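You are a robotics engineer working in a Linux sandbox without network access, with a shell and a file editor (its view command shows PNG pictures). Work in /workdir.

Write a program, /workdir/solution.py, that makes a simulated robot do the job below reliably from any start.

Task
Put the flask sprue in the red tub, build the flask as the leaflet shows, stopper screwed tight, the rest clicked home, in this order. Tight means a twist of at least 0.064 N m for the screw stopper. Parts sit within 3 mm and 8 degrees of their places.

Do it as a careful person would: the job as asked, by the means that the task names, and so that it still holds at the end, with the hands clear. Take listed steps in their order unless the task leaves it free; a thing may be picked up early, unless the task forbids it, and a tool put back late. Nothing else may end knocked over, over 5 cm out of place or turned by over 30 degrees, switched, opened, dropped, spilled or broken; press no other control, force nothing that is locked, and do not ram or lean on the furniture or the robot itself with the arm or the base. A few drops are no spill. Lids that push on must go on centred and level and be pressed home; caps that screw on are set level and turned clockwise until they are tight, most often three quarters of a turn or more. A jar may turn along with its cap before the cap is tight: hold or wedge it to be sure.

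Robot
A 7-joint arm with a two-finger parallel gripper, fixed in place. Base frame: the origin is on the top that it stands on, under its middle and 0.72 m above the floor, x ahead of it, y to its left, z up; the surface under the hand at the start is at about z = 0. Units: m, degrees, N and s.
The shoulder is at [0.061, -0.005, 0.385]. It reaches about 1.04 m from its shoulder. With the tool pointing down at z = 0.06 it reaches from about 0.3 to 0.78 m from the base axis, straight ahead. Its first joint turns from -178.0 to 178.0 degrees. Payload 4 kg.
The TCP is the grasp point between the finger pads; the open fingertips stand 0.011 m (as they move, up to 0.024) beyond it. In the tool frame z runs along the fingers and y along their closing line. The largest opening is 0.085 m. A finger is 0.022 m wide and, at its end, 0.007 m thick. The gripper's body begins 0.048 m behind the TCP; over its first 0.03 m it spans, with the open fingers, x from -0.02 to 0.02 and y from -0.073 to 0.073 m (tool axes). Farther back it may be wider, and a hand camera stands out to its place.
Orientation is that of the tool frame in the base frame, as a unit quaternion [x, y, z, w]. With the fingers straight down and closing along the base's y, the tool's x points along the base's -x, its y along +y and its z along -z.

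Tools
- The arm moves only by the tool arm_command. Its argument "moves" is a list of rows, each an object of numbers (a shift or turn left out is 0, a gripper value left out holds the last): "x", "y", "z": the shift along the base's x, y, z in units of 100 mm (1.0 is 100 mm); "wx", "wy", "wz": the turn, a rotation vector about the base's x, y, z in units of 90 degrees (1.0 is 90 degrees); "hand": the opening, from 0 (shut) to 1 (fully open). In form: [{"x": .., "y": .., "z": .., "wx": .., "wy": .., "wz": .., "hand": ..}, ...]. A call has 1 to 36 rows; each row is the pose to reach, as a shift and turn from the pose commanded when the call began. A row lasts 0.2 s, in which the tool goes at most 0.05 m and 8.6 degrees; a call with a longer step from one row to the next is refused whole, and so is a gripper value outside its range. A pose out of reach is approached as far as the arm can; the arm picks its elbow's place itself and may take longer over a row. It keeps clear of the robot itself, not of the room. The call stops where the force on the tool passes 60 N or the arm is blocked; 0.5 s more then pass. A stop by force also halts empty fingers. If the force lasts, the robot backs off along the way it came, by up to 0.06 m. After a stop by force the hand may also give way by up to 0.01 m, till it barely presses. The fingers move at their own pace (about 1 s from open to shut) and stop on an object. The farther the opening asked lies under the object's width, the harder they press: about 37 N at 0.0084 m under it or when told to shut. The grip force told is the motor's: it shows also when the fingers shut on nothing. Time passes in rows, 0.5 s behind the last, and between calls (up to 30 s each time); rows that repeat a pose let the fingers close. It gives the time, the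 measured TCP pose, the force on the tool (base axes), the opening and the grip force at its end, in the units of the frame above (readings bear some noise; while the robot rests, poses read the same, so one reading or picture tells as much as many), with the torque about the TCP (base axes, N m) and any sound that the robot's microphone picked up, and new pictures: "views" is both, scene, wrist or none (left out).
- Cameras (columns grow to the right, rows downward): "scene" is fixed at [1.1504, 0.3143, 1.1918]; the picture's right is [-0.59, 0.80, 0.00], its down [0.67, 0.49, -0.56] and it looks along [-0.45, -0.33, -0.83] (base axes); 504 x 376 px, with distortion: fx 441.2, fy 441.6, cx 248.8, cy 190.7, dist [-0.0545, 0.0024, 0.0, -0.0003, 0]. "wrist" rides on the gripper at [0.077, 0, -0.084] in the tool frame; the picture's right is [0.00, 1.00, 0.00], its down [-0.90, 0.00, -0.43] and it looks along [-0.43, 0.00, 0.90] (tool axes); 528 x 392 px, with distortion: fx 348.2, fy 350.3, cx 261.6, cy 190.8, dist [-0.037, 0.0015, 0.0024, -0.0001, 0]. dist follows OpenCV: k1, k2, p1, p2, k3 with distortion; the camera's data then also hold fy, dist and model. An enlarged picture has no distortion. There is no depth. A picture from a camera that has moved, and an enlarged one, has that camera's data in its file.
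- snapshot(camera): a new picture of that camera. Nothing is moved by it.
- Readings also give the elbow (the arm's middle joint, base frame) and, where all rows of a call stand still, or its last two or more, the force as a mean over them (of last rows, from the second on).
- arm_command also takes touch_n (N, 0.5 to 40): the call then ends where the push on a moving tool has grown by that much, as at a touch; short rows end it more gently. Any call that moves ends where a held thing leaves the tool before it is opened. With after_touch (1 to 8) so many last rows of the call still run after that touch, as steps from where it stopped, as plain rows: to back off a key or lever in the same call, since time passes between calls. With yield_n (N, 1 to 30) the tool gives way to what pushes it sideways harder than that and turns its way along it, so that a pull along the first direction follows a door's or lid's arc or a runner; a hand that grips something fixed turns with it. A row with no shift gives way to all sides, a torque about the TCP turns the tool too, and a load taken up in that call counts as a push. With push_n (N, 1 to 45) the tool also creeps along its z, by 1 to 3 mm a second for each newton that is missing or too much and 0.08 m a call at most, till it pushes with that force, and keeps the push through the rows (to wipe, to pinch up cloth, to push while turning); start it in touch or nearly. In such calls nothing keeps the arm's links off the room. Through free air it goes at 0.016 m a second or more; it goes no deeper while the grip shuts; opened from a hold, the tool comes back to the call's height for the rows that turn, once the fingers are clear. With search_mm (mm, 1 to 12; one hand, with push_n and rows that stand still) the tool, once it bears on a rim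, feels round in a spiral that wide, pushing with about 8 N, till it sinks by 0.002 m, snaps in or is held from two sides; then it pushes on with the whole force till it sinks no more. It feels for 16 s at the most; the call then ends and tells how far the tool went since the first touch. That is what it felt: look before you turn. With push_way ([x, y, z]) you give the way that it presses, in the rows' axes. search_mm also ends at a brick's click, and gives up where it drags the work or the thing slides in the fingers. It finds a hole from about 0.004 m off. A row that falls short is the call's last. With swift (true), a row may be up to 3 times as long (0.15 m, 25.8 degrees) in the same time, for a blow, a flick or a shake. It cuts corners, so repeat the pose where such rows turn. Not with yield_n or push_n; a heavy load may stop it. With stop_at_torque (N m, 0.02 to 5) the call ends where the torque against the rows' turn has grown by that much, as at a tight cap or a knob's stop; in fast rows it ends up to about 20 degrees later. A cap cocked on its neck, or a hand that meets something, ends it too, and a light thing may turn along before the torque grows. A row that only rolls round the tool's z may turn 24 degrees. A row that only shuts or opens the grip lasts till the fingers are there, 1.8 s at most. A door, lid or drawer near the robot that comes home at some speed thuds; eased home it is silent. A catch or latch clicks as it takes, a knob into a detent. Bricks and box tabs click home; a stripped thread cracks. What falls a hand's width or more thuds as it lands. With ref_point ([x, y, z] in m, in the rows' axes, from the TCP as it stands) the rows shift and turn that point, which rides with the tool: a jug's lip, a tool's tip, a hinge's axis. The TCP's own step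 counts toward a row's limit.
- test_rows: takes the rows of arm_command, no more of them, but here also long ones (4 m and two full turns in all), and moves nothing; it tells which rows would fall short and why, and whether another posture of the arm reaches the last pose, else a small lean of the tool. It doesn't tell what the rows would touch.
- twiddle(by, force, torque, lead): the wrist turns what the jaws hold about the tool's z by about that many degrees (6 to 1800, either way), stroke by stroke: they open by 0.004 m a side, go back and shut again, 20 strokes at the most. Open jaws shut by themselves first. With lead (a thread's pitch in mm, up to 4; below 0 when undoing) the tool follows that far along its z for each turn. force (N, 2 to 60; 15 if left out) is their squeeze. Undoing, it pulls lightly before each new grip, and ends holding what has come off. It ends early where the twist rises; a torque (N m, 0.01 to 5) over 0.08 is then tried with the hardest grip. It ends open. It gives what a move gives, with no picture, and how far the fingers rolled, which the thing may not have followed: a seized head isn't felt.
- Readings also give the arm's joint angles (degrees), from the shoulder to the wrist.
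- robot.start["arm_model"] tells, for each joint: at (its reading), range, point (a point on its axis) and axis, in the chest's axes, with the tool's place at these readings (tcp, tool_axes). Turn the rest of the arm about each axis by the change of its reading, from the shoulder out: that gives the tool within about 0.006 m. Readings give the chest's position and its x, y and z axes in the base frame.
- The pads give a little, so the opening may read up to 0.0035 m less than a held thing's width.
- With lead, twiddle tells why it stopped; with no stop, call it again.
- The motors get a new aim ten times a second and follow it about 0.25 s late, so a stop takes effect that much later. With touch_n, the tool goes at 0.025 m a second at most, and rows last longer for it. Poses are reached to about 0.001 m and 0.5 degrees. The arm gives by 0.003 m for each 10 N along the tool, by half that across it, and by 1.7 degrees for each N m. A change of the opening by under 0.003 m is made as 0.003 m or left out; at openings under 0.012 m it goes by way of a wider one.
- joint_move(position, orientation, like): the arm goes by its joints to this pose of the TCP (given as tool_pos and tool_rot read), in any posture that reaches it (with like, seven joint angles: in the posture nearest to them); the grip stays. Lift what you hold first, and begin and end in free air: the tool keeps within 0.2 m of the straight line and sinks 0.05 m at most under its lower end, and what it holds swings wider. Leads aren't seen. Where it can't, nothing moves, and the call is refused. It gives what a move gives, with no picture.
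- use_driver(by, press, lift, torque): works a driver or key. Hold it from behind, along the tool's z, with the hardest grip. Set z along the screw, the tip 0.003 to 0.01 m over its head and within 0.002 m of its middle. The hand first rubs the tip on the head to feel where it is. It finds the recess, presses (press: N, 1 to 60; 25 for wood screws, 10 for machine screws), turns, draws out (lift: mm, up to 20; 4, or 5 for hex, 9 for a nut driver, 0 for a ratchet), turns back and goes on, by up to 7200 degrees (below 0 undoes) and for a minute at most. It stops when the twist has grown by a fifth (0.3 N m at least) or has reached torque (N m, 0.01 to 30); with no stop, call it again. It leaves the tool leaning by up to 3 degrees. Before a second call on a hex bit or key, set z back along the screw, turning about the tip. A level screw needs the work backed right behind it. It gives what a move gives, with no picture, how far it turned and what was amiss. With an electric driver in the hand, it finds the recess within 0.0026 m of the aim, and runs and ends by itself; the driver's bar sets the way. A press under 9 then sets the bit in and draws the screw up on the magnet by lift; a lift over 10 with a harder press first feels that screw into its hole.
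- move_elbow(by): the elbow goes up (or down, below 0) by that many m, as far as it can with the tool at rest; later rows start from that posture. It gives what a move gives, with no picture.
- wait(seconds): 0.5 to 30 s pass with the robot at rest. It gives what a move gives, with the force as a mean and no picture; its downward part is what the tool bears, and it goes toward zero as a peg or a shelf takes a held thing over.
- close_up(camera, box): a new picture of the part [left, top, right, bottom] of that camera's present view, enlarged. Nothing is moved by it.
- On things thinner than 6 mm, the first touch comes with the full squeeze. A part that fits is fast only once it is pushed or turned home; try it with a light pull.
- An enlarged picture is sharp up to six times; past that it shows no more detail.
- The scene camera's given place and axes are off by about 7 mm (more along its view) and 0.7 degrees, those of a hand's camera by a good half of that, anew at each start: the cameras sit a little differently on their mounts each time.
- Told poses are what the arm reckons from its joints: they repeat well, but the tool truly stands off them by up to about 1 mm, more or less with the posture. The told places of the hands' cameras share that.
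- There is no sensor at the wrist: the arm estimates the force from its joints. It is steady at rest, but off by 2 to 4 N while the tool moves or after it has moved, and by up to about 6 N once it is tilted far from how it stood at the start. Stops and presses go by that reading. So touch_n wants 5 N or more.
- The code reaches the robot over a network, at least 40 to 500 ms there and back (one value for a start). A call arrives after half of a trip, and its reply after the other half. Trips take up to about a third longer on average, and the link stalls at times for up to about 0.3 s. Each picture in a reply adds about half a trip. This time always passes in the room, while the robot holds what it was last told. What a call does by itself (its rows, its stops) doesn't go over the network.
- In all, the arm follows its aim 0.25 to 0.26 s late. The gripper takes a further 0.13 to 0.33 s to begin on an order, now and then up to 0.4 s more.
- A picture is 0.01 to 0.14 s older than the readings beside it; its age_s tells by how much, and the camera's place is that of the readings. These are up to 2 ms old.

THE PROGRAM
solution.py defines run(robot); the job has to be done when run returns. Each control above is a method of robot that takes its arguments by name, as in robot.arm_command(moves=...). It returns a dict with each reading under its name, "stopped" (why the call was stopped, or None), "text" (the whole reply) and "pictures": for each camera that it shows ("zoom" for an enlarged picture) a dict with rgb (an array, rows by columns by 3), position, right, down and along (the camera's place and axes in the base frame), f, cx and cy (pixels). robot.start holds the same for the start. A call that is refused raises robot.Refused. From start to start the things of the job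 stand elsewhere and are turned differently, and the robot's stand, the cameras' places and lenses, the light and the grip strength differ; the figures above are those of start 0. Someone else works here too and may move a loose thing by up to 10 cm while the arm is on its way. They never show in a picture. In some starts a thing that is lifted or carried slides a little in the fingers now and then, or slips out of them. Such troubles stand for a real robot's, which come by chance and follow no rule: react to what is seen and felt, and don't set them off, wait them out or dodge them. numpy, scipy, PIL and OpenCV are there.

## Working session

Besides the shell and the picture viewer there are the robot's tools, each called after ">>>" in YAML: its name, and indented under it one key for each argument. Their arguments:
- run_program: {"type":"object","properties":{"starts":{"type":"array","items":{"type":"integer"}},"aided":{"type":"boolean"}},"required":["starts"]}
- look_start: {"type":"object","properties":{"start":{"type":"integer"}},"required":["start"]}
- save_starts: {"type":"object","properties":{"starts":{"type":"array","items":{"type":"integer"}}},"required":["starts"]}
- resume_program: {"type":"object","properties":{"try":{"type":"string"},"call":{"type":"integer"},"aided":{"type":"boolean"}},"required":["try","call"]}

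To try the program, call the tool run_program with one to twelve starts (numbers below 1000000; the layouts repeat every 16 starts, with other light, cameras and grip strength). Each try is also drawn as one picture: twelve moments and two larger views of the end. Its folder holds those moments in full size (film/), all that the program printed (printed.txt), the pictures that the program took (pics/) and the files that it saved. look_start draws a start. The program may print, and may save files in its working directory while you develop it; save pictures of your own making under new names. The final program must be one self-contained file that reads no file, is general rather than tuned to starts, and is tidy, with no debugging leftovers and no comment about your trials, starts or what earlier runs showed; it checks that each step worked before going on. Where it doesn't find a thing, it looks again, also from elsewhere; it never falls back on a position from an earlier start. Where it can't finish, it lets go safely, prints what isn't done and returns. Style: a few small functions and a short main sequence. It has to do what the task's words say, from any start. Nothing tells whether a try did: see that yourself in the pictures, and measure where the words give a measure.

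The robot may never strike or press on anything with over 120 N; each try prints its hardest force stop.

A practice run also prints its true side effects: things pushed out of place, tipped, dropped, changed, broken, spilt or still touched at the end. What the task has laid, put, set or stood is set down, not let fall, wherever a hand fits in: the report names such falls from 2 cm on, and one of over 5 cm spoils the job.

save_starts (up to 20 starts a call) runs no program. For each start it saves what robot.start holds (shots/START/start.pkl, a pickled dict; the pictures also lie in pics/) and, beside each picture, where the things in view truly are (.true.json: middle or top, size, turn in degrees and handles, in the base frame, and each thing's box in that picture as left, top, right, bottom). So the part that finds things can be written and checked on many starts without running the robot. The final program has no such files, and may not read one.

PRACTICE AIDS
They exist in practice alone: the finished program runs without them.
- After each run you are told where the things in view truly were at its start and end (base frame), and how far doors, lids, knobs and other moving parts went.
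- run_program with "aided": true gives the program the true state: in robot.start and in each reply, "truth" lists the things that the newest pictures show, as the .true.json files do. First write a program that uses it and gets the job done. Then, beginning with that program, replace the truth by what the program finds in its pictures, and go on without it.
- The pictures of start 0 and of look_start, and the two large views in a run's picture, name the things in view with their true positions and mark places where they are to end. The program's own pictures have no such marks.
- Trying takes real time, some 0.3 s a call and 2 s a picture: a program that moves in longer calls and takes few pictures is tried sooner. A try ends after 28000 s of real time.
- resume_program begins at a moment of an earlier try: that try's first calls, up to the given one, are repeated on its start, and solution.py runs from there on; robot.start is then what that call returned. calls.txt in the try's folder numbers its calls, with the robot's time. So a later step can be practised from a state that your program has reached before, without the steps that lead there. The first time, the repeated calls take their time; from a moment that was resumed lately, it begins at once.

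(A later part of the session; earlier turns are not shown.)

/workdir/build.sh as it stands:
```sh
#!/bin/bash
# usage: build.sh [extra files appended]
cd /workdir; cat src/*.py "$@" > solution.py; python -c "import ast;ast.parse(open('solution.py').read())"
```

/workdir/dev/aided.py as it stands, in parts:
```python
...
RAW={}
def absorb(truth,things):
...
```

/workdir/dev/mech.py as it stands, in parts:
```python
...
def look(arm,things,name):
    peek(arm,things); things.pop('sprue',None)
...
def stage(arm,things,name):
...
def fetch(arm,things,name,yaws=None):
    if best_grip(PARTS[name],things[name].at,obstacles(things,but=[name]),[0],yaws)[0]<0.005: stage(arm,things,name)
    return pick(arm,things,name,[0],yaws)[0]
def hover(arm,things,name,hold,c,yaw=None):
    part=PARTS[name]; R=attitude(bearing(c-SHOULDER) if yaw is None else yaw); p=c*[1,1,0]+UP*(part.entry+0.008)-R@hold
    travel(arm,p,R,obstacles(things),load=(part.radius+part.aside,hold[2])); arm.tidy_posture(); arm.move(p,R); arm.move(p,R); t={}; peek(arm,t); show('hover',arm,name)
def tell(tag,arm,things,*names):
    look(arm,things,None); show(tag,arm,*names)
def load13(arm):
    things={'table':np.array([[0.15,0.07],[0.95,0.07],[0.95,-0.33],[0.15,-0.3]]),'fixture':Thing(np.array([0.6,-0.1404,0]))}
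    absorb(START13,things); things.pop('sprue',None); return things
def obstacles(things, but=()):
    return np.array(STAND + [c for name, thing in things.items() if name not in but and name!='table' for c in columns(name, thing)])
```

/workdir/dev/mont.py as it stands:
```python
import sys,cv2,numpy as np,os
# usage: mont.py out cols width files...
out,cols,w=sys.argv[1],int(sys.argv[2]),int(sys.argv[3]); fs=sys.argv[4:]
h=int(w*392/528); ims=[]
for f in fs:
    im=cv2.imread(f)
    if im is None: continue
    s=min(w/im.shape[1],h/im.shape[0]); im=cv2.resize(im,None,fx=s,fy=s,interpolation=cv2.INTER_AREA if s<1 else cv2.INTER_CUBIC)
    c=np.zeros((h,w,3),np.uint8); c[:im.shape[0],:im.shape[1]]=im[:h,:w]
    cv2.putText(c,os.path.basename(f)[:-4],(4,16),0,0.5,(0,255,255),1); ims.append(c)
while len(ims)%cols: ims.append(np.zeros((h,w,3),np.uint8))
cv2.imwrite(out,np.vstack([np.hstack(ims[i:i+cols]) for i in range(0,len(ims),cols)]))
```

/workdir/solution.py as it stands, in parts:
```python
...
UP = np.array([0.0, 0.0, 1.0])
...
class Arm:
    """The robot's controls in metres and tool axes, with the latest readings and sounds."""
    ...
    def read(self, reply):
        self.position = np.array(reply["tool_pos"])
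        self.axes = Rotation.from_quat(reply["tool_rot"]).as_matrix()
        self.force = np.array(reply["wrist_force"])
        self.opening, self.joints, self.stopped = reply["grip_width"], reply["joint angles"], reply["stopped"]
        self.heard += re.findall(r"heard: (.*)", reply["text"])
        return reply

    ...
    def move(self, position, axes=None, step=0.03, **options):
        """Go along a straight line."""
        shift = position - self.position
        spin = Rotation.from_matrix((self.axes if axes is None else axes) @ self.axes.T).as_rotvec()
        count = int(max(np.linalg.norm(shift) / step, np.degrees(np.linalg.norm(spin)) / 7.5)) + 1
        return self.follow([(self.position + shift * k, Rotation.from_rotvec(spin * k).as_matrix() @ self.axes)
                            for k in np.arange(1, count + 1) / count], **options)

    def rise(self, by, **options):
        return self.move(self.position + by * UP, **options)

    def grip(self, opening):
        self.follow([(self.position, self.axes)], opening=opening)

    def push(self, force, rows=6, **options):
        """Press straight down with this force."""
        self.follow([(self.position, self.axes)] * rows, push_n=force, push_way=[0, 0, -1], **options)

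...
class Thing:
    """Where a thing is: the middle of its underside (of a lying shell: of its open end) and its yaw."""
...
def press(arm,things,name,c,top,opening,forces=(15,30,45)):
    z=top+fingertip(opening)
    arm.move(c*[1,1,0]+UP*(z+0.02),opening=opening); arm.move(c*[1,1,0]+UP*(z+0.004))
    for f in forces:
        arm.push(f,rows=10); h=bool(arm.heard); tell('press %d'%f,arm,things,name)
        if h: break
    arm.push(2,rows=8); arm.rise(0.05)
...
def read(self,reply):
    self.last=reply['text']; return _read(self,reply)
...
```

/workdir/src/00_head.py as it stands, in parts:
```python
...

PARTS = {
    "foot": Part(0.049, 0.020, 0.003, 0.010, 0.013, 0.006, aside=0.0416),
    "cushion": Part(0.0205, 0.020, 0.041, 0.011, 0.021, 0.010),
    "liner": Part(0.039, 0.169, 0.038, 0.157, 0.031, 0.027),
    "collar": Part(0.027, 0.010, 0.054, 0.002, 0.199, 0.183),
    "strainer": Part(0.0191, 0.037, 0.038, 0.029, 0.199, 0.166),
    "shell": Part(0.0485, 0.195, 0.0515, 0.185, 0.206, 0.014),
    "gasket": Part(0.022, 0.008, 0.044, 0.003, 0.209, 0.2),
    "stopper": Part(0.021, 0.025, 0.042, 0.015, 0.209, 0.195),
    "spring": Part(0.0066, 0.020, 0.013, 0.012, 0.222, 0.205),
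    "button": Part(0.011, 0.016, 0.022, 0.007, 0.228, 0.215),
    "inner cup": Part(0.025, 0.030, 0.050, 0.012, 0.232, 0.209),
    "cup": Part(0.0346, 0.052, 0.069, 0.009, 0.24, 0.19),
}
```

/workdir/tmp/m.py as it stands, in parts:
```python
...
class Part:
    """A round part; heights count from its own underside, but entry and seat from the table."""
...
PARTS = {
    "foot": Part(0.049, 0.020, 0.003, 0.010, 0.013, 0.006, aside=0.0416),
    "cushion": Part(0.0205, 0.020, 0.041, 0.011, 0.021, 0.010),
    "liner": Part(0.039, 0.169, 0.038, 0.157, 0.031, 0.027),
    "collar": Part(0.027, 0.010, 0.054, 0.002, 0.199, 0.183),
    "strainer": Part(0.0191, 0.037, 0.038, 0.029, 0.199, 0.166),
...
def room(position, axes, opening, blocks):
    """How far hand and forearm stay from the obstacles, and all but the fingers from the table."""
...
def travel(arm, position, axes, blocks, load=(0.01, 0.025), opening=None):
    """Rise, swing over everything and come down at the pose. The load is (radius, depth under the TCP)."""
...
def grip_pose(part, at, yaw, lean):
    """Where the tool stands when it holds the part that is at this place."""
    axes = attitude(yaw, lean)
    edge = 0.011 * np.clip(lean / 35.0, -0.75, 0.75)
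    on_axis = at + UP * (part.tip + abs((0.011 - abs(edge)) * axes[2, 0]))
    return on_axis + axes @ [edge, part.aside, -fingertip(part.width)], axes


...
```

View /workdir/runs/019_start13/film.png

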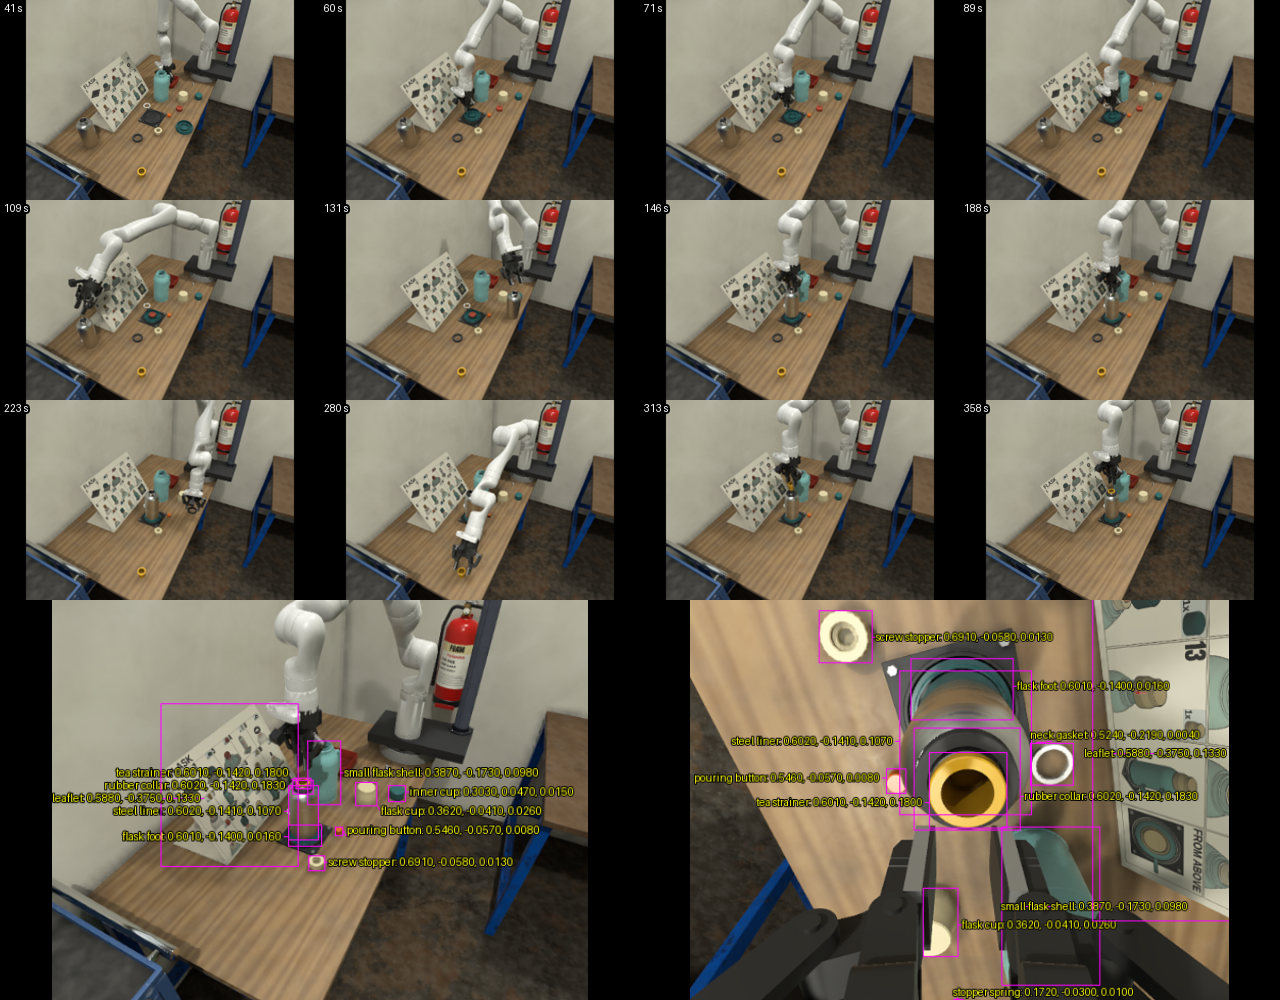

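```bash
cd /workdir
python - <<'E'
s=open('/workdir/tmp/r.py').read(); i=s.index('def run')
open('/workdir/dev/mech2.py','w').write(s[:i])
E
cat > tmp/r.py <<'E'
def run(robot):
    arm=Arm(robot); things=load13(arm); c=things['fixture'].at
    for n,z in (('foot',.006),('cushion',.01),('liner',.0225),('collar',.178),('strainer',.1615)): things[n].at=c+z*UP
    things['shell']=Thing(np.array([0.4045,-0.1775,0]),166)
    hold=fetch(arm,things,'shell',[-14]); print(hold); hover(arm,things,'shell',hold,c,0)
    p=arm.position.copy(); arm.move(p-0.15*UP,touch_n=6); tell('down',arm,things,'shell','strainer')
    arm.move(p-0.18*UP,step=0.004,touch_n=6); tell('down',arm,things,'shell','strainer')
    arm.push(12,rows=3,search_mm=4); print('   ',[l for l in arm.last.split('\n') if l.startswith(('search','the','felt','sunk'))]); tell('push',arm,things,'shell','foot')
    arm.push(3,rows=5); arm.grip(0.062); arm.rise(0.04); tell('let go',arm,things,'shell')
    t=things['shell'].at; press(arm,things,'shell',t,t[2]+0.195,0.036,(10,20,30,45))
E
./build.sh dev/aided.py dev/mech.py dev/start13.py dev/mech2.py tmp/r.py
```

```text
(no output)
```

>>> resume_program:
  try: "runs/019_start13"
  call: 126
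  aided: true

```text
start 13: the program ran to its end; ended at 315 s after 30 calls; force stops 0; side effects: none; picture: runs/020_start13/film.png
truly, at the start (base frame, m): flask sprue middle [0.402, -0.177, 0.216], turned 165.0 degrees; flask foot middle [0.594, 0.056, 0.01], turned 74.0 degrees; liner cushion middle [0.466, -0.024, 0.01], turned 95.0 degrees; steel liner middle [0.905, -0.339, 0.085], turned 174.0 degrees; rubber collar middle [0.771, -0.139, 0.005], turned -66.0 degrees; tea strainer middle [0.943, -0.014, 0.019], turned 125.0 degrees; inner cup middle [0.303, 0.047, 0.015], turned -159.0 degrees; small flask shell middle [0.385, -0.173, 0.098], turned 165.0 degrees; neck gasket middle [0.524, -0.219, 0.004], turned 52.0 degrees; screw stopper middle [0.691, -0.058, 0.013], turned -33.0 degrees; pouring button middle [0.546, -0.057, 0.008], turned -121.0 degrees; flask cup middle [0.362, -0.041, 0.026], turned -175.0 degrees
truly, at the end (base frame, m): flask sprue middle [0.238, -0.2, 0.036], turned 141.0 degrees; red tub top [0.231, -0.195, 0.004], turned 180.0 degrees; flask foot middle [0.601, -0.14, 0.016], turned 55.0 degrees; steel liner middle [0.602, -0.141, 0.107], turned -139.0 degrees; rubber collar middle [0.602, -0.141, 0.183], turned -72.0 degrees; tea strainer middle [0.943, -0.014, 0.019], turned 125.0 degrees; inner cup middle [0.303, 0.047, 0.015], turned -159.0 degrees; small flask shell middle [0.583, -0.14, 0.112], turned 180.0 degrees; neck gasket middle [0.524, -0.219, 0.004], turned 52.0 degrees; screw stopper middle [0.691, -0.058, 0.013], turned -33.0 degrees; pouring button middle [0.546, -0.057, 0.008], turned -121.0 degrees; flask cup middle [0.362, -0.041, 0.026], turned -175.0 degrees; leaflet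 middle [0.588, -0.375, 0.133], turned -178.0 degrees
picked -14/0 [0.4034, -0.1776, 0.2471] F [0.5, 0.8, -3.2] w 0.0513   ('shell', [0.386, -0.173, 0.136], 0)
[-1.79245247e-03 -2.07437361e-04  2.08592798e-01]
hover [0.602, -0.141, 0.4226] F [1.2, -0.3, -2.5] w 0.0513   ('shell', [0.584, -0.141, 0.312], 0)
down [0.6018, -0.1409, 0.2729] F [1.1, 0.8, -0.5] w 0.0513   ('shell', [0.584, -0.141, 0.163], 0) ('strainer', [0.943, -0.014, 0.019], 0)
down [0.602, -0.1406, 0.2422] F [1.4, 1.0, 0.4] w 0.0513   ('shell', [0.584, -0.14, 0.132], 0) ('strainer', [0.943, -0.014, 0.019], 0)
    ['the tool went since the first touch: [0.0002, -0.0001, -0.0001]']
push [0.6023, -0.1408, 0.2229] F [-1.0, 1.9, 8.1] w 0.0513   ('shell', [0.584, -0.14, 0.113], 0) ('foot', [0.601, -0.14, 0.016], 0)
let go [0.6024, -0.1397, 0.2618] F [1.2, 0.7, -0.6] w 0.0619   ('shell', [0.584, -0.14, 0.113], 0)
press 10 [0.6023, -0.1406, 0.2331] F [-0.4, 1.2, 9.3] w 0.0361   ('shell', [0.584, -0.14, 0.113], 0)
press 20 [0.6024, -0.1406, 0.2317] F [-3.1, 0.8, 19.4] w 0.0365 ['snap']  ('shell', [0.584, -0.14, 0.112], 0)
```

```bash
cd /workdir
cat > tmp/r.py <<'E'
def state(arm):
    things=load13(arm); c=np.array([0.6015,-0.1403,0])
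    for n,z in (('foot',.006),('cushion',.01),('liner',.0225),('collar',.178),('strainer',.1615)): things[n].at=c+z*UP
    things['shell']=Thing(c+0.014*UP,180); return things,c
def extra(arm): print('   ',[l[:200] for l in arm.last.split('\n') if not l.startswith(('t:','tool_','wrist_f','grip_w','finger_f','joint','elbow','chest','mean f'))])
def run(robot):
    arm=Arm(robot); things,c=state(arm)
    name='gasket'; hold=fetch(arm,things,name); hover(arm,things,name,hold,c); cv2.imwrite('g0.png',robot.close_up(camera='wrist',box=[150,150,374,318])['pictures']['zoom']['rgb'][:,:,::-1])
    arm.push(6,rows=6); tell('push',arm,things,name); arm.grip(0.052); arm.rise(0.04); tell('let go',arm,things,name)
    press(arm,things,name,c,0.209,0.02,(10,20,35))
    cv2.imwrite('g1.png',robot.close_up(camera='wrist',box=[150,100,374,268])['pictures']['zoom']['rgb'][:,:,::-1])
    name='stopper'; hold=fetch(arm,things,name); hover(arm,things,name,hold,c)
    arm.push(8,rows=3,search_mm=4); extra(arm); tell('push',arm,things,name)
E
./build.sh dev/aided.py dev/mech.py dev/start13.py dev/mech2.py tmp/r.py
```

```text
(no output)
```

>>> resume_program:
  try: "runs/020_start13"
  call: 30
  aided: true

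```text
start 13: the program crashed; ended at 66 s after 0 calls; force stops 0; side effects: fl foot is still touched; picture: runs/021_start13/film.png
truly, at the start (base frame, m): flask sprue middle [0.402, -0.177, 0.216], turned 165.0 degrees; flask foot middle [0.594, 0.056, 0.01], turned 74.0 degrees; liner cushion middle [0.466, -0.024, 0.01], turned 95.0 degrees; steel liner middle [0.905, -0.339, 0.085], turned 174.0 degrees; rubber collar middle [0.771, -0.139, 0.005], turned -66.0 degrees; tea strainer middle [0.943, -0.014, 0.019], turned 125.0 degrees; inner cup middle [0.303, 0.047, 0.015], turned -159.0 degrees; small flask shell middle [0.385, -0.173, 0.098], turned 165.0 degrees; neck gasket middle [0.524, -0.219, 0.004], turned 52.0 degrees; screw stopper middle [0.691, -0.058, 0.013], turned -33.0 degrees; pouring button middle [0.546, -0.057, 0.008], turned -121.0 degrees; flask cup middle [0.362, -0.041, 0.026], turned -175.0 degrees
truly, at the end (base frame, m): flask foot middle [0.6, -0.141, 0.016], turned 56.0 degrees; liner cushion middle [0.466, -0.024, 0.01], turned 95.0 degrees; steel liner middle [0.905, -0.339, 0.085], turned 174.0 degrees; rubber collar middle [0.771, -0.139, 0.005], turned -66.0 degrees; tea strainer middle [0.943, -0.014, 0.019], turned 125.0 degrees; inner cup middle [0.303, 0.047, 0.015], turned -159.0 degrees; small flask shell middle [0.387, -0.173, 0.098], turned 166.0 degrees; neck gasket middle [0.524, -0.219, 0.004], turned 52.0 degrees; screw stopper middle [0.691, -0.058, 0.013], turned -33.0 degrees; pouring button middle [0.546, -0.057, 0.008], turned -121.0 degrees; flask cup middle [0.362, -0.041, 0.026], turned -175.0 degrees; leaflet middle [0.588, -0.375, 0.133], turned -178.0 degrees; red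 tub middle [0.231, -0.195, 0.023], turned 180.0 degrees
Traceback (most recent call last):
  File "solution.py", line 398, in run
    name='gasket'; hold=fetch(arm,things,name); hover(arm,things,name,hold,c); cv2.imwrite('g0.png',robot.close_up(camera='wrist',box=[150,150,374,318])['pictures']['zoom']['rgb'][:,:,::-1])
                        ~~~~~^^^^^^^^^^^^^^^^^
  File "solution.py", line 362, in fetch
    if best_grip(PARTS[name],things[name].at,obstacles(things,but=[name]),[0],yaws)[0]<0.005: stage(arm,things,name)
                                                                                              ~~~~~^^^^^^^^^^^^^^^^^
  File "solution.py", line 353, in stage
    part=PARTS[name]; hold,lean=pick(arm,things,name,LEANS); blocks=obstacles(things)
                                ~~~~^^^^^^^^^^^^^^^^^^^^^^^
  File "solution.py", line 345, in pick
    if space<0.003: raise Trouble('no room '+name)
                    ^^^^^^^^^^^^^^^^^^^^^^^^^^^^^^
<run_path>.Trouble: no room gasket
```

```bash
cd /workdir; tail -2 runs/020_start13/calls.txt; cat > tmp/t.py <<'E'
things,c=state(None); part=PARTS['gasket']; at=things['gasket'].at
for y in range(-180,180,20):
    p=grip_pose(part,at,y,0); print(y,{n:round(room(*p,0.06,obstacles({n:things[n]}))*1e3) for n in ('shell','leaflet','fixture','tub')})
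E
cat src/*.py dev/aided.py dev/mech.py dev/start13.py dev/mech2.py tmp/r.py tmp/t.py > tmp/m.py; python tmp/m.py
```

```text
155 313.7 s arm_command
156 314.9 s arm_command
-180 {'shell': -6, 'leaflet': 1, 'fixture': -7, 'tub': 41}
-160 {'shell': 3, 'leaflet': 1, 'fixture': 4, 'tub': 41}
-140 {'shell': -2, 'leaflet': 4, 'fixture': 16, 'tub': 41}
-120 {'shell': 0, 'leaflet': 13, 'fixture': 13, 'tub': 41}
-100 {'shell': -1, 'leaflet': 2, 'fixture': 1, 'tub': 41}
-80 {'shell': 2, 'leaflet': 1, 'fixture': -7, 'tub': 41}
-60 {'shell': -6, 'leaflet': 10, 'fixture': -7, 'tub': 41}
-40 {'shell': -7, 'leaflet': 6, 'fixture': -7, 'tub': 41}
-20 {'shell': -4, 'leaflet': 1, 'fixture': -7, 'tub': 41}
0 {'shell': -16, 'leaflet': 1, 'fixture': -7, 'tub': 41}
20 {'shell': -28, 'leaflet': 1, 'fixture': 4, 'tub': 41}
40 {'shell': -41, 'leaflet': 4, 'fixture': 16, 'tub': 41}
60 {'shell': -33, 'leaflet': 13, 'fixture': 13, 'tub': 41}
80 {'shell': -28, 'leaflet': 26, 'fixture': 1, 'tub': 41}
100 {'shell': -14, 'leaflet': 27, 'fixture': -7, 'tub': 41}
120 {'shell': -6, 'leaflet': 16, 'fixture': -7, 'tub': 41}
140 {'shell': -7, 'leaflet': 6, 'fixture': -7, 'tub': 41}
160 {'shell': -4, 'leaflet': 1, 'fixture': -7, 'tub': 41}
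```

```bash
cd /workdir; sed -i "s/if space<0.003: raise/if space<-0.002: raise/" dev/mech.py; sed -i "s/name='gasket'; hold=fetch(arm,things,name)/name='gasket'; hold=pick(arm,things,name,[0],[-156],squeeze=0.004)[0]/" tmp/r.py; ./build.sh dev/aided.py dev/mech.py dev/start13.py dev/mech2.py tmp/r.py
```

```text
(no output)
```

>>> resume_program:
  try: "runs/020_start13"
  call: 156
  aided: true

```text
start 13: the program ran to its end; ended at 398 s after 43 calls; force stops 0; side effects: fl stopper is still touched; picture: runs/022_start13/film.png
truly, at the start (base frame, m): flask sprue middle [0.402, -0.177, 0.216], turned 165.0 degrees; flask foot middle [0.594, 0.056, 0.01], turned 74.0 degrees; liner cushion middle [0.466, -0.024, 0.01], turned 95.0 degrees; steel liner middle [0.905, -0.339, 0.085], turned 174.0 degrees; rubber collar middle [0.771, -0.139, 0.005], turned -66.0 degrees; tea strainer middle [0.943, -0.014, 0.019], turned 125.0 degrees; inner cup middle [0.303, 0.047, 0.015], turned -159.0 degrees; small flask shell middle [0.385, -0.173, 0.098], turned 165.0 degrees; neck gasket middle [0.524, -0.219, 0.004], turned 52.0 degrees; screw stopper middle [0.691, -0.058, 0.013], turned -33.0 degrees; pouring button middle [0.546, -0.057, 0.008], turned -121.0 degrees; flask cup middle [0.362, -0.041, 0.026], turned -175.0 degrees
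truly, at the end (base frame, m): flask sprue middle [0.238, -0.2, 0.036], turned 141.0 degrees; flask foot middle [0.601, -0.14, 0.016], turned 55.0 degrees; steel liner middle [0.602, -0.141, 0.107], turned -139.0 degrees; rubber collar middle [0.603, -0.141, 0.183], turned -71.0 degrees; tea strainer middle [0.943, -0.014, 0.019], turned 125.0 degrees; inner cup middle [0.303, 0.047, 0.015], turned -159.0 degrees; small flask shell middle [0.583, -0.14, 0.112], turned -180.0 degrees; neck gasket middle [0.523, -0.219, 0.004], turned 54.0 degrees; screw stopper middle [0.601, -0.14, 0.219], turned -60.0 degrees; pouring button middle [0.546, -0.057, 0.008], turned -121.0 degrees; flask cup middle [0.362, -0.041, 0.026], turned -175.0 degrees; leaflet middle [0.588, -0.375, 0.133], turned -178.0 degrees; red tub middle [0.231, -0.195, 0.023], turned 180.0 degrees
picked -156/0 [0.5245, -0.2192, 0.0656] F [-0.1, 1.1, -0.9] w 0.0399   ('gasket', [0.523, -0.219, 0.004], 0)
hover [0.5995, -0.1394, 0.2819] F [0.7, 0.2, 0.0] w 0.0399   ('gasket', [0.523, -0.219, 0.004], 0)
push [0.6004, -0.1395, 0.2668] F [0.8, 0.1, 1.1] w 0.0399   ('gasket', [0.523, -0.219, 0.004], 0)
let go [0.6001, -0.1393, 0.3074] F [1.6, 0.0, -1.7] w 0.0521   ('gasket', [0.523, -0.219, 0.004], 0)
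press 10 [0.6026, -0.1408, 0.2251] F [-2.4, 1.3, 9.8] w 0.0198   ('gasket', [0.523, -0.219, 0.004], 0)
press 20 [0.604, -0.1408, 0.2176] F [-4.1, 1.3, 19.9] w 0.0201   ('gasket', [0.523, -0.219, 0.004], 0)
press 35 [0.6055, -0.141, 0.2178] F [-6.9, 2.8, 35.1] w 0.0201   ('gasket', [0.523, -0.219, 0.004], 0)
picked 9/0 [0.6913, -0.0586, 0.0789] F [1.0, 0.8, -1.6] w 0.0407   ('stopper', [0.691, -0.058, 0.053], 0)
hover [0.6008, -0.1409, 0.2564] F [1.7, -0.5, -0.8] w 0.0407   ('stopper', [0.601, -0.141, 0.23], 0)
    ['torque: [0.05, 0.11, 0.14]', 'the tool went since the first touch: [0.0, 0.0003, -0.001]']
push [0.6016, -0.1405, 0.2434] F [-1.4, 0.0, 6.9] w 0.0403   ('stopper', [0.601, -0.14, 0.219], 0)
```

```bash
cd /workdir; ls runs/019_start13/pics | grep png | tr '\n' ' '; ls runs/022_start13/pics | grep png | tr '\n' ' '
```

```text
080_wrist.png 087_wrist.png 095_wrist.png 097_wrist.png 104_wrist.png 109_wrist.png 112_wrist.png 116_wrist.png 121_wrist.png 123_wrist.png 125_wrist.png 130_wrist.png 137_wrist.png 144_wrist.png 146_wrist.png 153_wrist.png 157_wrist.png 160_wrist.png 164_wrist.png 168_wrist.png 171_wrist.png 173_wrist.png 177_wrist.png 184_wrist.png 191_wrist.png 193_wrist.png 199_wrist.png 204_wrist.png 207_wrist.png 211_wrist.png 215_wrist.png 217_wrist.png 220_wrist.png 198_wrist.png 204_wrist.png 209_wrist.png 210_zoom.png 212_wrist.png 215_wrist.png 219_wrist.png 222_wrist.png 224_wrist.png 227_zoom.png 229_wrist.png 236_wrist.png 240_wrist.png 243_wrist.png 
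```

```bash
cd /workdir; A=runs/019_start13/pics; B=runs/022_start13/pics; python dev/mont.py tmp/a.png 3 528 $A/153_wrist.png $A/157_wrist.png $A/160_wrist.png $B/198_wrist.png $B/240_wrist.png $B/243_wrist.png
```

```text
(no output)
```

View /workdir/tmp/a.png

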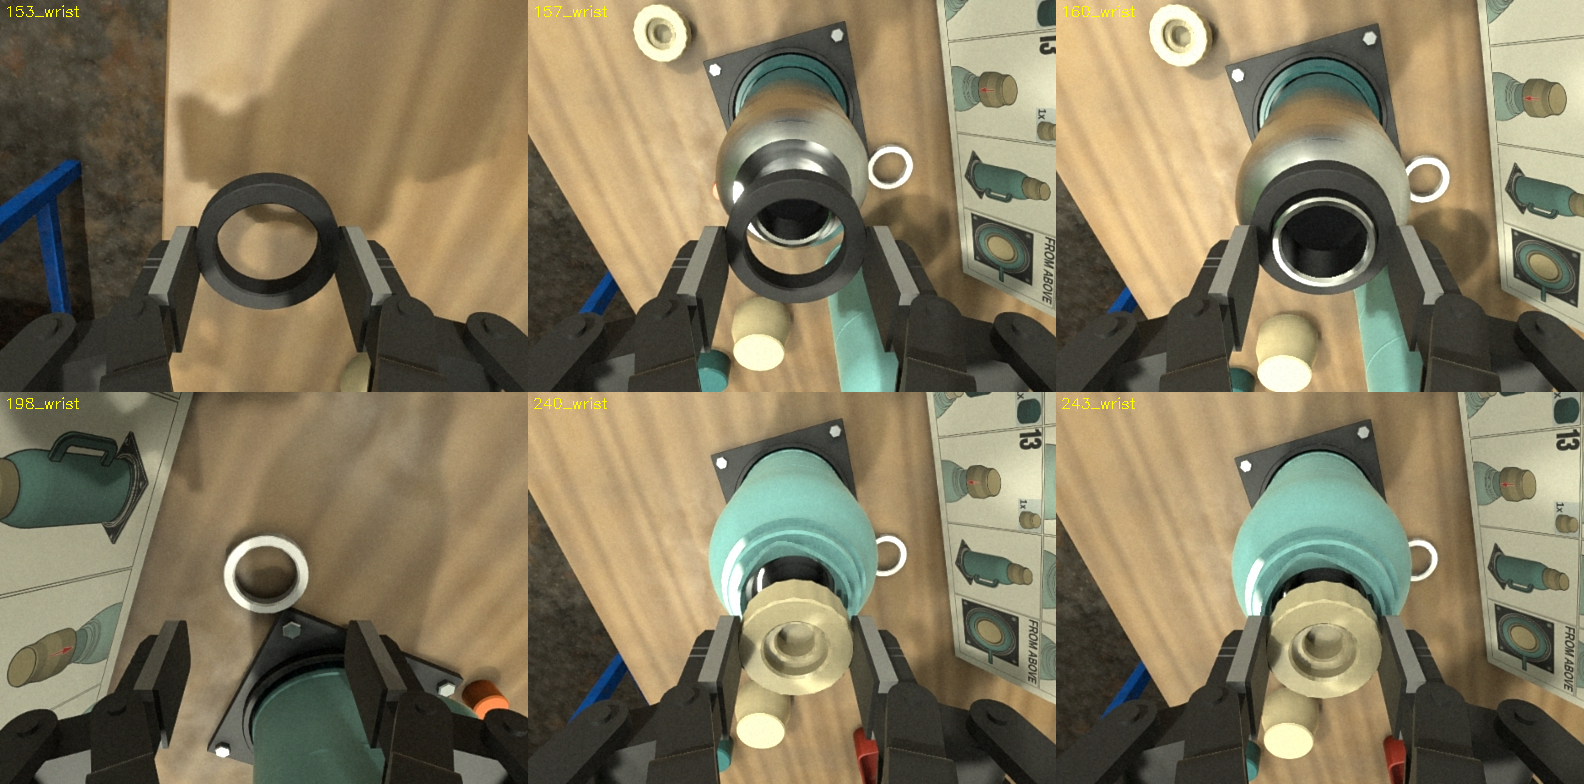

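```bash
cd /workdir; cat > tmp/r.py <<'E'
def run(robot):
    arm=Arm(robot); things={}; absorb(robot.start['truth'],things); things.pop('sprue'); n=0
    for name,w,tip,aside,op,sq in (('gasket',.044,.001,0,.056,(.042,.040,.036,.03)),('gasket',.0056,.002,.0192,.016,(0.002,)),('gasket',.012,.002,0,0.0,(0.012,0.016,))):
        part=Part(.022,.008,w,tip,0,0,aside=aside); p,R=grip_pose(part,things[name].at*[1,1,0],10,0)
        travel(arm,p+0.03*UP,R,obstacles(things),opening=op); arm.move(p+0.01*UP,R); arm.move(p,R,step=0.005); arm.move(p,R)
        for s in sq:
            arm.grip(s); ff=re.search('finger_force: (.*)',arm.last).group(1); arm.rise(0.008,step=0.004); tell('%s %s force %s'%(name,s,ff),arm,things,name)
            cv2.imwrite('g%d.png'%n,robot.close_up(camera='wrist',box=[170,170,354,308])['pictures']['zoom']['rgb'][:,:,::-1]); n+=1
            arm.move(p,R,step=0.004)
        arm.grip(op); arm.rise(0.03); look(arm,things,name)
E
./build.sh dev/aided.py dev/mech.py dev/mech2.py tmp/r.py
```

```text
(no output)
```

>>> run_program:
  starts: [0]
  aided: true

```text
start 0: the program ran to its end; ended at 81 s after 56 calls; force stops 0; side effects: none; picture: runs/023_start0/film.png
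truly, at the start (base frame, m): flask sprue middle [0.507, -0.244, 0.048], turned 65.0 degrees; red tub top [0.209, -0.212, 0.004], turned -75.0 degrees; flask foot middle [0.717, 0.038, 0.01], turned -177.0 degrees; liner cushion middle [0.833, -0.027, 0.01], turned -122.0 degrees; steel liner middle [0.784, -0.129, 0.085], turned -139.0 degrees; rubber collar middle [0.932, -0.174, 0.005], turned -71.0 degrees; tea strainer middle [0.947, -0.012, 0.019], turned 34.0 degrees; stopper spring middle [0.376, 0.076, 0.01], turned 92.0 degrees; inner cup middle [0.527, -0.236, 0.015], turned 42.0 degrees; small flask shell middle [0.406, -0.18, 0.04], turned 65.0 degrees; neck gasket middle [0.431, 0.073, 0.004], turned -121.0 degrees; screw stopper middle [0.622, -0.043, 0.013], turned -175.0 degrees; pouring button middle [0.506, -0.023, 0.008], turned 57.0 degrees; flask cup middle [0.389, -0.042, 0.026], turned -74.0 degrees; leaflet middle [0.634, -0.417, 0.133], turned 178.0 degrees
truly, at the end (base frame, m): flask sprue middle [0.507, -0.244, 0.048], turned 65.0 degrees; red tub top [0.209, -0.212, 0.004], turned -75.0 degrees; flask foot middle [0.717, 0.038, 0.01], turned -177.0 degrees; liner cushion middle [0.833, -0.027, 0.01], turned -122.0 degrees; steel liner middle [0.784, -0.129, 0.085], turned -139.0 degrees; rubber collar middle [0.932, -0.174, 0.005], turned -71.0 degrees; tea strainer middle [0.947, -0.012, 0.019], turned 34.0 degrees; inner cup middle [0.527, -0.236, 0.015], turned 42.0 degrees; small flask shell middle [0.406, -0.18, 0.04], turned 65.0 degrees; neck gasket middle [0.433, 0.071, 0.004], turned -124.0 degrees; screw stopper middle [0.622, -0.043, 0.013], turned -175.0 degrees; pouring button middle [0.506, -0.023, 0.008], turned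 57.0 degrees; flask cup middle [0.389, -0.042, 0.026], turned -74.0 degrees; red tub middle [0.209, -0.212, 0.023], turned -75.0 degrees
gasket 0.042 force 0.1 [0.4306, 0.0722, 0.0312] F [-0.5, 0.0, -0.2] w 0.0428   ('gasket', [0.432, 0.073, 0.011], 0)
gasket 0.04 force 0.8 [0.4312, 0.0734, 0.031] F [0.5, 0.4, -0.3] w 0.0396   ('gasket', [0.432, 0.073, 0.004], 0)
gasket 0.036 force 0.1 [0.4323, 0.0726, 0.038] F [0.4, 1.5, -1.4] w 0.0373   ('gasket', [0.432, 0.073, 0.004], 0)
gasket 0.03 force 5.5 [0.4309, 0.0742, 0.0318] F [0.0, 2.1, -0.1] w 0.0288  stopped in row 3: the held thing left the tool; the commanded pose is now the measured one ('gasket', [0.432, 0.073, 0.004], 0)
gasket 0.002 force 26.4 [0.4353, 0.0543, 0.0344] F [0.2, 1.4, -1.1] w 0.0092   ('gasket', [0.432, 0.071, 0.013], 1)
gasket 0.012 force 0.1 [0.4328, 0.0712, 0.0343] F [-0.4, 1.5, -0.3] w 0.0115   ('gasket', [0.433, 0.071, 0.011], 0)
gasket 0.016 force 0.1 [0.4327, 0.0712, 0.0353] F [-0.3, 0.0, -0.2] w 0.0164   ('gasket', [0.433, 0.071, 0.012], 0)
```

```bash
cd /workdir; A=runs/023_start0; python dev/mont.py tmp/a.png 4 380 $A/g0.png $A/g1.png $A/g2.png $A/g3.png $A/g4.png $A/g5.png $A/g6.png
```

```text
(no output)
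```

View /workdir/tmp/a.png

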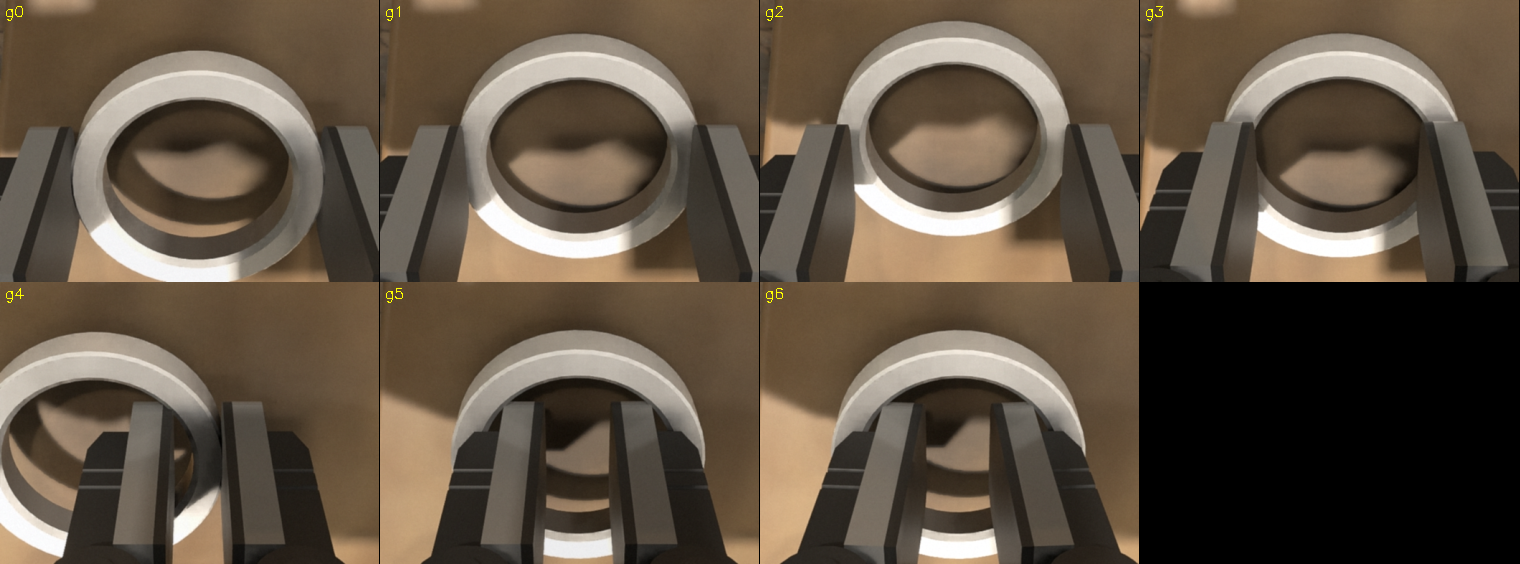

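```bash
cd /workdir
tail -1 runs/019_start13/calls.txt
python - <<'E'
import re
s=open('/workdir/src/00_head.py').read(); i=s.index('PARTS = {')
s=s[:i]+'''PARTS = {
    "foot": Part(0.049, 0.020, 0.0042, 0.010, 0.013, 0.006, aside=0.0422),
    "cushion": Part(0.0205, 0.020, 0.041, 0.012, 0.021, 0.010),
    "liner": Part(0.039, 0.169, 0.038, 0.157, 0.031, 0.0225),
    "collar": Part(0.027, 0.010, 0.0105, 0.004, 0.1915, 0.178, aside=0.0217),
    "strainer": Part(0.0191, 0.037, 0.038, 0.029, 0.1915, 0.1615),
    "shell": Part(0.0485, 0.195, 0.0515, 0.185, 0.199, 0.014),
    "gasket": Part(0.022, 0.008, 0.0092, 0.003, 0.209, 0.199, aside=0.0174),
    "stopper": Part(0.021, 0.025, 0.042, 0.015, 0.209, 0.195),
    "spring": Part(0.0066, 0.020, 0.013, 0.012, 0.222, 0.205),
    "button": Part(0.011, 0.016, 0.022, 0.007, 0.228, 0.215),
    "inner cup": Part(0.025, 0.030, 0.050, 0.012, 0.232, 0.209),
    "cup": Part(0.0346, 0.052, 0.069, 0.009, 0.24, 0.19),
}


'''
open('/workdir/src/00_head.py','w').write(s)
E
cat >> dev/mech2.py <<'E'
def state(arm):
    things=load13(arm); c=np.array([0.601,-0.1403,0])
    for n,z in (('foot',.006),('cushion',.01),('liner',.0225),('collar',.178),('strainer',.1615)): things[n].at=c+z*UP
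    things['shell']=Thing(c+0.014*UP,180); return things,c
def extra(arm): print('   ',[l[:300] for l in arm.last.split('\n') if not l.startswith(('t:','tool_','wrist_f','grip_w','finger_f','joint','elbow','chest','mean f'))])
def zoom(arm,name,box=[150,130,374,298]): cv2.imwrite(name+'.png',arm.robot.close_up(camera='wrist',box=box)['pictures']['zoom']['rgb'][:,:,::-1])
E
cat > tmp/r.py <<'E'
def run(robot):
    arm=Arm(robot); things,c=state(arm)
    things['shell']=Thing(np.array([0.4045,-0.1775,0]),166)
    stage(arm,things,'gasket')
    hold=fetch(arm,things,'shell',[-14]); hover(arm,things,'shell',hold,c,0)
    p=arm.position.copy(); arm.move(p-0.14*UP,step=0.02); arm.move(p-0.185*UP,step=0.004,touch_n=6); tell('down',arm,things,'shell','strainer')
    arm.push(8,rows=3,search_mm=4); extra(arm); tell('push',arm,things,'shell')
    arm.push(22,rows=8); tell('push',arm,things,'shell')
    arm.push(2,rows=8); arm.grip(0.062); arm.rise(0.04); tell('let go',arm,things,'shell'); c=things['shell'].at*[1,1,0]
    name='gasket'; hold=fetch(arm,things,name); print(hold); hover(arm,things,name,hold,c); zoom(arm,'g0')
    arm.push(6,rows=8); tell('push',arm,things,name); arm.rise(0.0025); arm.grip(0.014); arm.rise(0.03); tell('let go',arm,things,name); zoom(arm,'g1')
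    press(arm,things,name,c,0.209,0.021,(10,20,30)); zoom(arm,'g2')
    name='stopper'; hold=fetch(arm,things,name); hover(arm,things,name,hold,c)
    arm.push(8,rows=3,search_mm=4); extra(arm); tell('push',arm,things,name)
E
./build.sh dev/aided.py dev/mech.py dev/start13.py dev/mech2.py tmp/r.py
```

```text
183 357.8 s arm_command
```

>>> resume_program:
  try: "runs/019_start13"
  call: 183
  aided: true

```text
start 13: the program ran to its end; ended at 516 s after 82 calls; force stops 0; side effects: fl stopper is still touched; picture: runs/024_start13/film.png
truly, at the start (base frame, m): flask sprue middle [0.402, -0.177, 0.216], turned 165.0 degrees; flask foot middle [0.594, 0.056, 0.01], turned 74.0 degrees; liner cushion middle [0.466, -0.024, 0.01], turned 95.0 degrees; steel liner middle [0.905, -0.339, 0.085], turned 174.0 degrees; rubber collar middle [0.771, -0.139, 0.005], turned -66.0 degrees; tea strainer middle [0.943, -0.014, 0.019], turned 125.0 degrees; inner cup middle [0.303, 0.047, 0.015], turned -159.0 degrees; small flask shell middle [0.385, -0.173, 0.098], turned 165.0 degrees; neck gasket middle [0.524, -0.219, 0.004], turned 52.0 degrees; screw stopper middle [0.691, -0.058, 0.013], turned -33.0 degrees; pouring button middle [0.546, -0.057, 0.008], turned -121.0 degrees; flask cup middle [0.362, -0.041, 0.026], turned -175.0 degrees
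truly, at the end (base frame, m): flask sprue middle [0.238, -0.2, 0.036], turned 141.0 degrees; flask foot middle [0.601, -0.14, 0.016], turned 56.0 degrees; tea strainer middle [0.602, -0.14, 0.18], turned -178.0 degrees; inner cup middle [0.303, 0.047, 0.015], turned -159.0 degrees; small flask shell middle [0.584, -0.14, 0.112], turned -179.0 degrees; neck gasket middle [0.601, -0.14, 0.203], turned 76.0 degrees; screw stopper middle [0.601, -0.14, 0.219], turned -59.0 degrees; pouring button middle [0.546, -0.057, 0.008], turned -121.0 degrees; flask cup middle [0.362, -0.041, 0.026], turned -175.0 degrees; leaflet middle [0.588, -0.375, 0.133], turned -178.0 degrees; red tub middle [0.231, -0.195, 0.023], turned 180.0 degrees
picked -40/0 [0.5131, -0.2327, 0.0678] F [-0.1, 0.0, -1.5] w 0.0091   ('gasket', [0.524, -0.219, 0.044], 1)
staged [0.4821, 0.0427, 0.0879] F [2.8, 1.2, -1.6] w 0.0213   ('gasket', [0.48, 0.06, 0.004], 0)
picked -14/0 [0.404, -0.1773, 0.2465] F [1.1, -0.1, -2.4] w 0.0513   ('shell', [0.387, -0.173, 0.136], 0)
hover [0.6008, -0.1402, 0.415] F [1.8, 0.6, -1.6] w 0.0513   ('shell', [0.584, -0.14, 0.304], 0)
down [0.601, -0.1405, 0.2298] F [1.3, 0.7, -0.3] w 0.0513   ('shell', [0.583, -0.14, 0.12], 0) ('strainer', [0.601, -0.142, 0.18], 0)
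    ['torque: [-0.13, 0.33, -0.02]', 'the tool went since the first touch: [-0.0002, 0.0001, 0.0]']
push [0.6018, -0.1406, 0.2228] F [0.7, 1.9, 5.3] w 0.0513   ('shell', [0.584, -0.141, 0.113], 0)
push [0.6026, -0.1406, 0.2221] F [-5.0, 1.0, 21.4] w 0.0513 ['snap']  ('shell', [0.584, -0.14, 0.112], 0)
let go [0.601, -0.1409, 0.2608] F [1.8, -0.5, -0.3] w 0.0619   ('shell', [0.583, -0.14, 0.112], 0)
picked 8/0 [0.4818, 0.0426, 0.0678] F [1.3, -0.3, -1.7] w 0.0091   ('gasket', [0.48, 0.06, 0.044], 0)
[ 0.00070472 -0.01741778  0.02783818]
hover [0.5951, -0.1569, 0.2436] F [0.8, -0.2, 0.0] w 0.0091   ('gasket', [0.599, -0.14, 0.22], 0)
push [0.5959, -0.1572, 0.2332] F [1.3, 1.4, 6.1] w 0.0091   ('gasket', [0.6, -0.14, 0.209], 0)
let go [0.5951, -0.1567, 0.2634] F [1.0, -0.3, -1.5] w 0.0141   ('gasket', [0.601, -0.14, 0.204], 0)
press 10 [0.6015, -0.1402, 0.2324] F [-1.3, 0.7, 10.1] w 0.0213   ('gasket', [0.601, -0.14, 0.204], 0)
press 20 [0.6021, -0.14, 0.2321] F [-4.2, 1.2, 20.9] w 0.0213   ('gasket', [0.602, -0.14, 0.204], 0)
press 30 [0.602, -0.1404, 0.2312] F [-8.3, 2.5, 30.4] w 0.0217 ['snap']  ('gasket', [0.602, -0.14, 0.203], 0)
picked 9/0 [0.692, -0.0581, 0.0783] F [1.1, -0.1, -2.9] w 0.0407   ('stopper', [0.691, -0.058, 0.053], 0)
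hover [0.6013, -0.1401, 0.2554] F [1.1, -0.2, -0.5] w 0.0407   ('stopper', [0.601, -0.14, 0.23], 0)
    ['torque: [-0.13, 0.38, -0.04]', 'the tool went since the first touch: [0.0004, 0.0002, -0.0009]']
push [0.6025, -0.1405, 0.2428] F [-0.7, -1.3, 7.1] w 0.0407   ('stopper', [0.601, -0.14, 0.219], 0)
```

```bash
cd /workdir; tail -1 runs/024_start13/calls.txt
cat > tmp/r.py <<'E'
def yaws(): print('      yaw',[(n,RAW[n]['yaw']) for n in ('stopper','shell','foot','gasket') if n in RAW])
def run(robot):
    arm=Arm(robot); things,c=state(arm); look(arm,things,0); yaws()
    for i in range(8):
        arm.read(robot.twiddle(by=90,force=15,torque=0.075,lead=3)); extra(arm); tell('tw',arm,things,'stopper'); yaws()
E
./build.sh dev/aided.py dev/mech.py dev/start13.py dev/mech2.py tmp/r.py
```

```text
265 515.3 s snapshot
```

>>> resume_program:
  try: "runs/024_start13"
  call: 265
  aided: true

```text
start 13: the program ran to its end; ended at 660 s after 17 calls; force stops 0; side effects: none; picture: runs/025_start13/film.png
truly, at the start (base frame, m): flask sprue middle [0.402, -0.177, 0.216], turned 165.0 degrees; flask foot middle [0.594, 0.056, 0.01], turned 74.0 degrees; liner cushion middle [0.466, -0.024, 0.01], turned 95.0 degrees; steel liner middle [0.905, -0.339, 0.085], turned 174.0 degrees; rubber collar middle [0.771, -0.139, 0.005], turned -66.0 degrees; tea strainer middle [0.943, -0.014, 0.019], turned 125.0 degrees; inner cup middle [0.303, 0.047, 0.015], turned -159.0 degrees; small flask shell middle [0.385, -0.173, 0.098], turned 165.0 degrees; neck gasket middle [0.524, -0.219, 0.004], turned 52.0 degrees; screw stopper middle [0.691, -0.058, 0.013], turned -33.0 degrees; pouring button middle [0.546, -0.057, 0.008], turned -121.0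 degrees; flask cup middle [0.362, -0.041, 0.026], turned -175.0 degrees
truly, at the end (base frame, m): flask sprue middle [0.238, -0.2, 0.036], turned 141.0 degrees; flask foot middle [0.6, -0.141, 0.016], turned 39.0 degrees; inner cup middle [0.303, 0.047, 0.015], turned -159.0 degrees; small flask shell middle [0.583, -0.136, 0.112], turned 165.0 degrees; neck gasket middle [0.6, -0.141, 0.203], turned 60.0 degrees; screw stopper middle [0.6, -0.141, 0.213], turned -62.0 degrees; pouring button middle [0.546, -0.057, 0.008], turned -121.0 degrees; flask cup middle [0.362, -0.041, 0.026], turned -175.0 degrees; leaflet middle [0.588, -0.375, 0.133], turned -178.0 degrees; red tub middle [0.231, -0.195, 0.023], turned 180.0 degrees
      yaw [('stopper', -58.0), ('shell', -179.0), ('foot', 55.0), ('gasket', 76.0)]
    ['torque: [0.02, 0.36, 0.06]', 'fingers rolled: 90.0', 'strokes: 2']
tw [0.6007, -0.1379, 0.2368] F [1.6, -0.2, 0.6] w 0.0608   ('stopper', [0.601, -0.14, 0.218], 0)
      yaw [('stopper', -149.0), ('shell', -179.0), ('foot', 55.0), ('gasket', 76.0)]
    ['torque: [-0.04, 0.05, 0.07]', 'fingers rolled: 90.0', 'strokes: 2']
tw [0.6003, -0.139, 0.2362] F [0.2, 0.4, 0.6] w 0.0608   ('stopper', [0.599, -0.14, 0.217], 0)
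      yaw [('stopper', 120.0), ('shell', 180.0), ('foot', 54.0), ('gasket', 75.0)]
    ['torque: [-0.12, 0.08, 0.1]', 'fingers rolled: 90.0', 'strokes: 2']
tw [0.5994, -0.14, 0.2356] F [0.7, 0.4, -0.9] w 0.0608   ('stopper', [0.599, -0.14, 0.216], 0)
      yaw [('stopper', 30.0), ('shell', 179.0), ('foot', 54.0), ('gasket', 75.0)]
    ['torque: [0.07, 0.1, 0.02]', 'fingers rolled: 90.0', 'strokes: 2']
tw [0.5986, -0.14, 0.2351] F [0.5, 0.1, -0.2] w 0.0608   ('stopper', [0.599, -0.14, 0.216], 0)
      yaw [('stopper', -60.0), ('shell', 179.0), ('foot', 54.0), ('gasket', 75.0)]
    ['torque: [0.12, 0.17, 0.11]', 'fingers rolled: 90.0', 'strokes: 2']
tw [0.5988, -0.14, 0.2348] F [0.8, -0.4, -0.4] w 0.0608   ('stopper', [0.599, -0.14, 0.215], 0)
      yaw [('stopper', -150.0), ('shell', 179.0), ('foot', 54.0), ('gasket', 74.0)]
    ['torque: [-0.02, 0.29, 0.06]', 'fingers rolled: 90.0', 'strokes: 2']
tw [0.5992, -0.1403, 0.2338] F [1.4, 1.4, -0.7] w 0.0608   ('stopper', [0.599, -0.14, 0.214], 0)
      yaw [('stopper', 120.0), ('shell', 179.0), ('foot', 53.0), ('gasket', 74.0)]
    ['torque: [-0.09, 0.24, 0.11]', 'fingers rolled: 90.0', 'strokes: 2']
tw [0.5983, -0.1401, 0.2339] F [1.7, 0.9, -0.3] w 0.0608   ('stopper', [0.6, -0.14, 0.213], 0)
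      yaw [('stopper', 30.0), ('shell', 179.0), ('foot', 53.0), ('gasket', 74.0)]
    ['torque: [0.02, 0.2, 0.12]', 'fingers rolled: 52.0', 'strokes: 3', 'stopped: the twist at the wrist rose to the torque asked for']
tw [0.5984, -0.1404, 0.2334] F [1.5, -0.4, -0.2] w 0.0608  the twist at the wrist rose to the torque asked for ('stopper', [0.6, -0.141, 0.213], 0)
      yaw [('stopper', -62.0), ('shell', 165.0), ('foot', 39.0), ('gasket', 60.0)]
```

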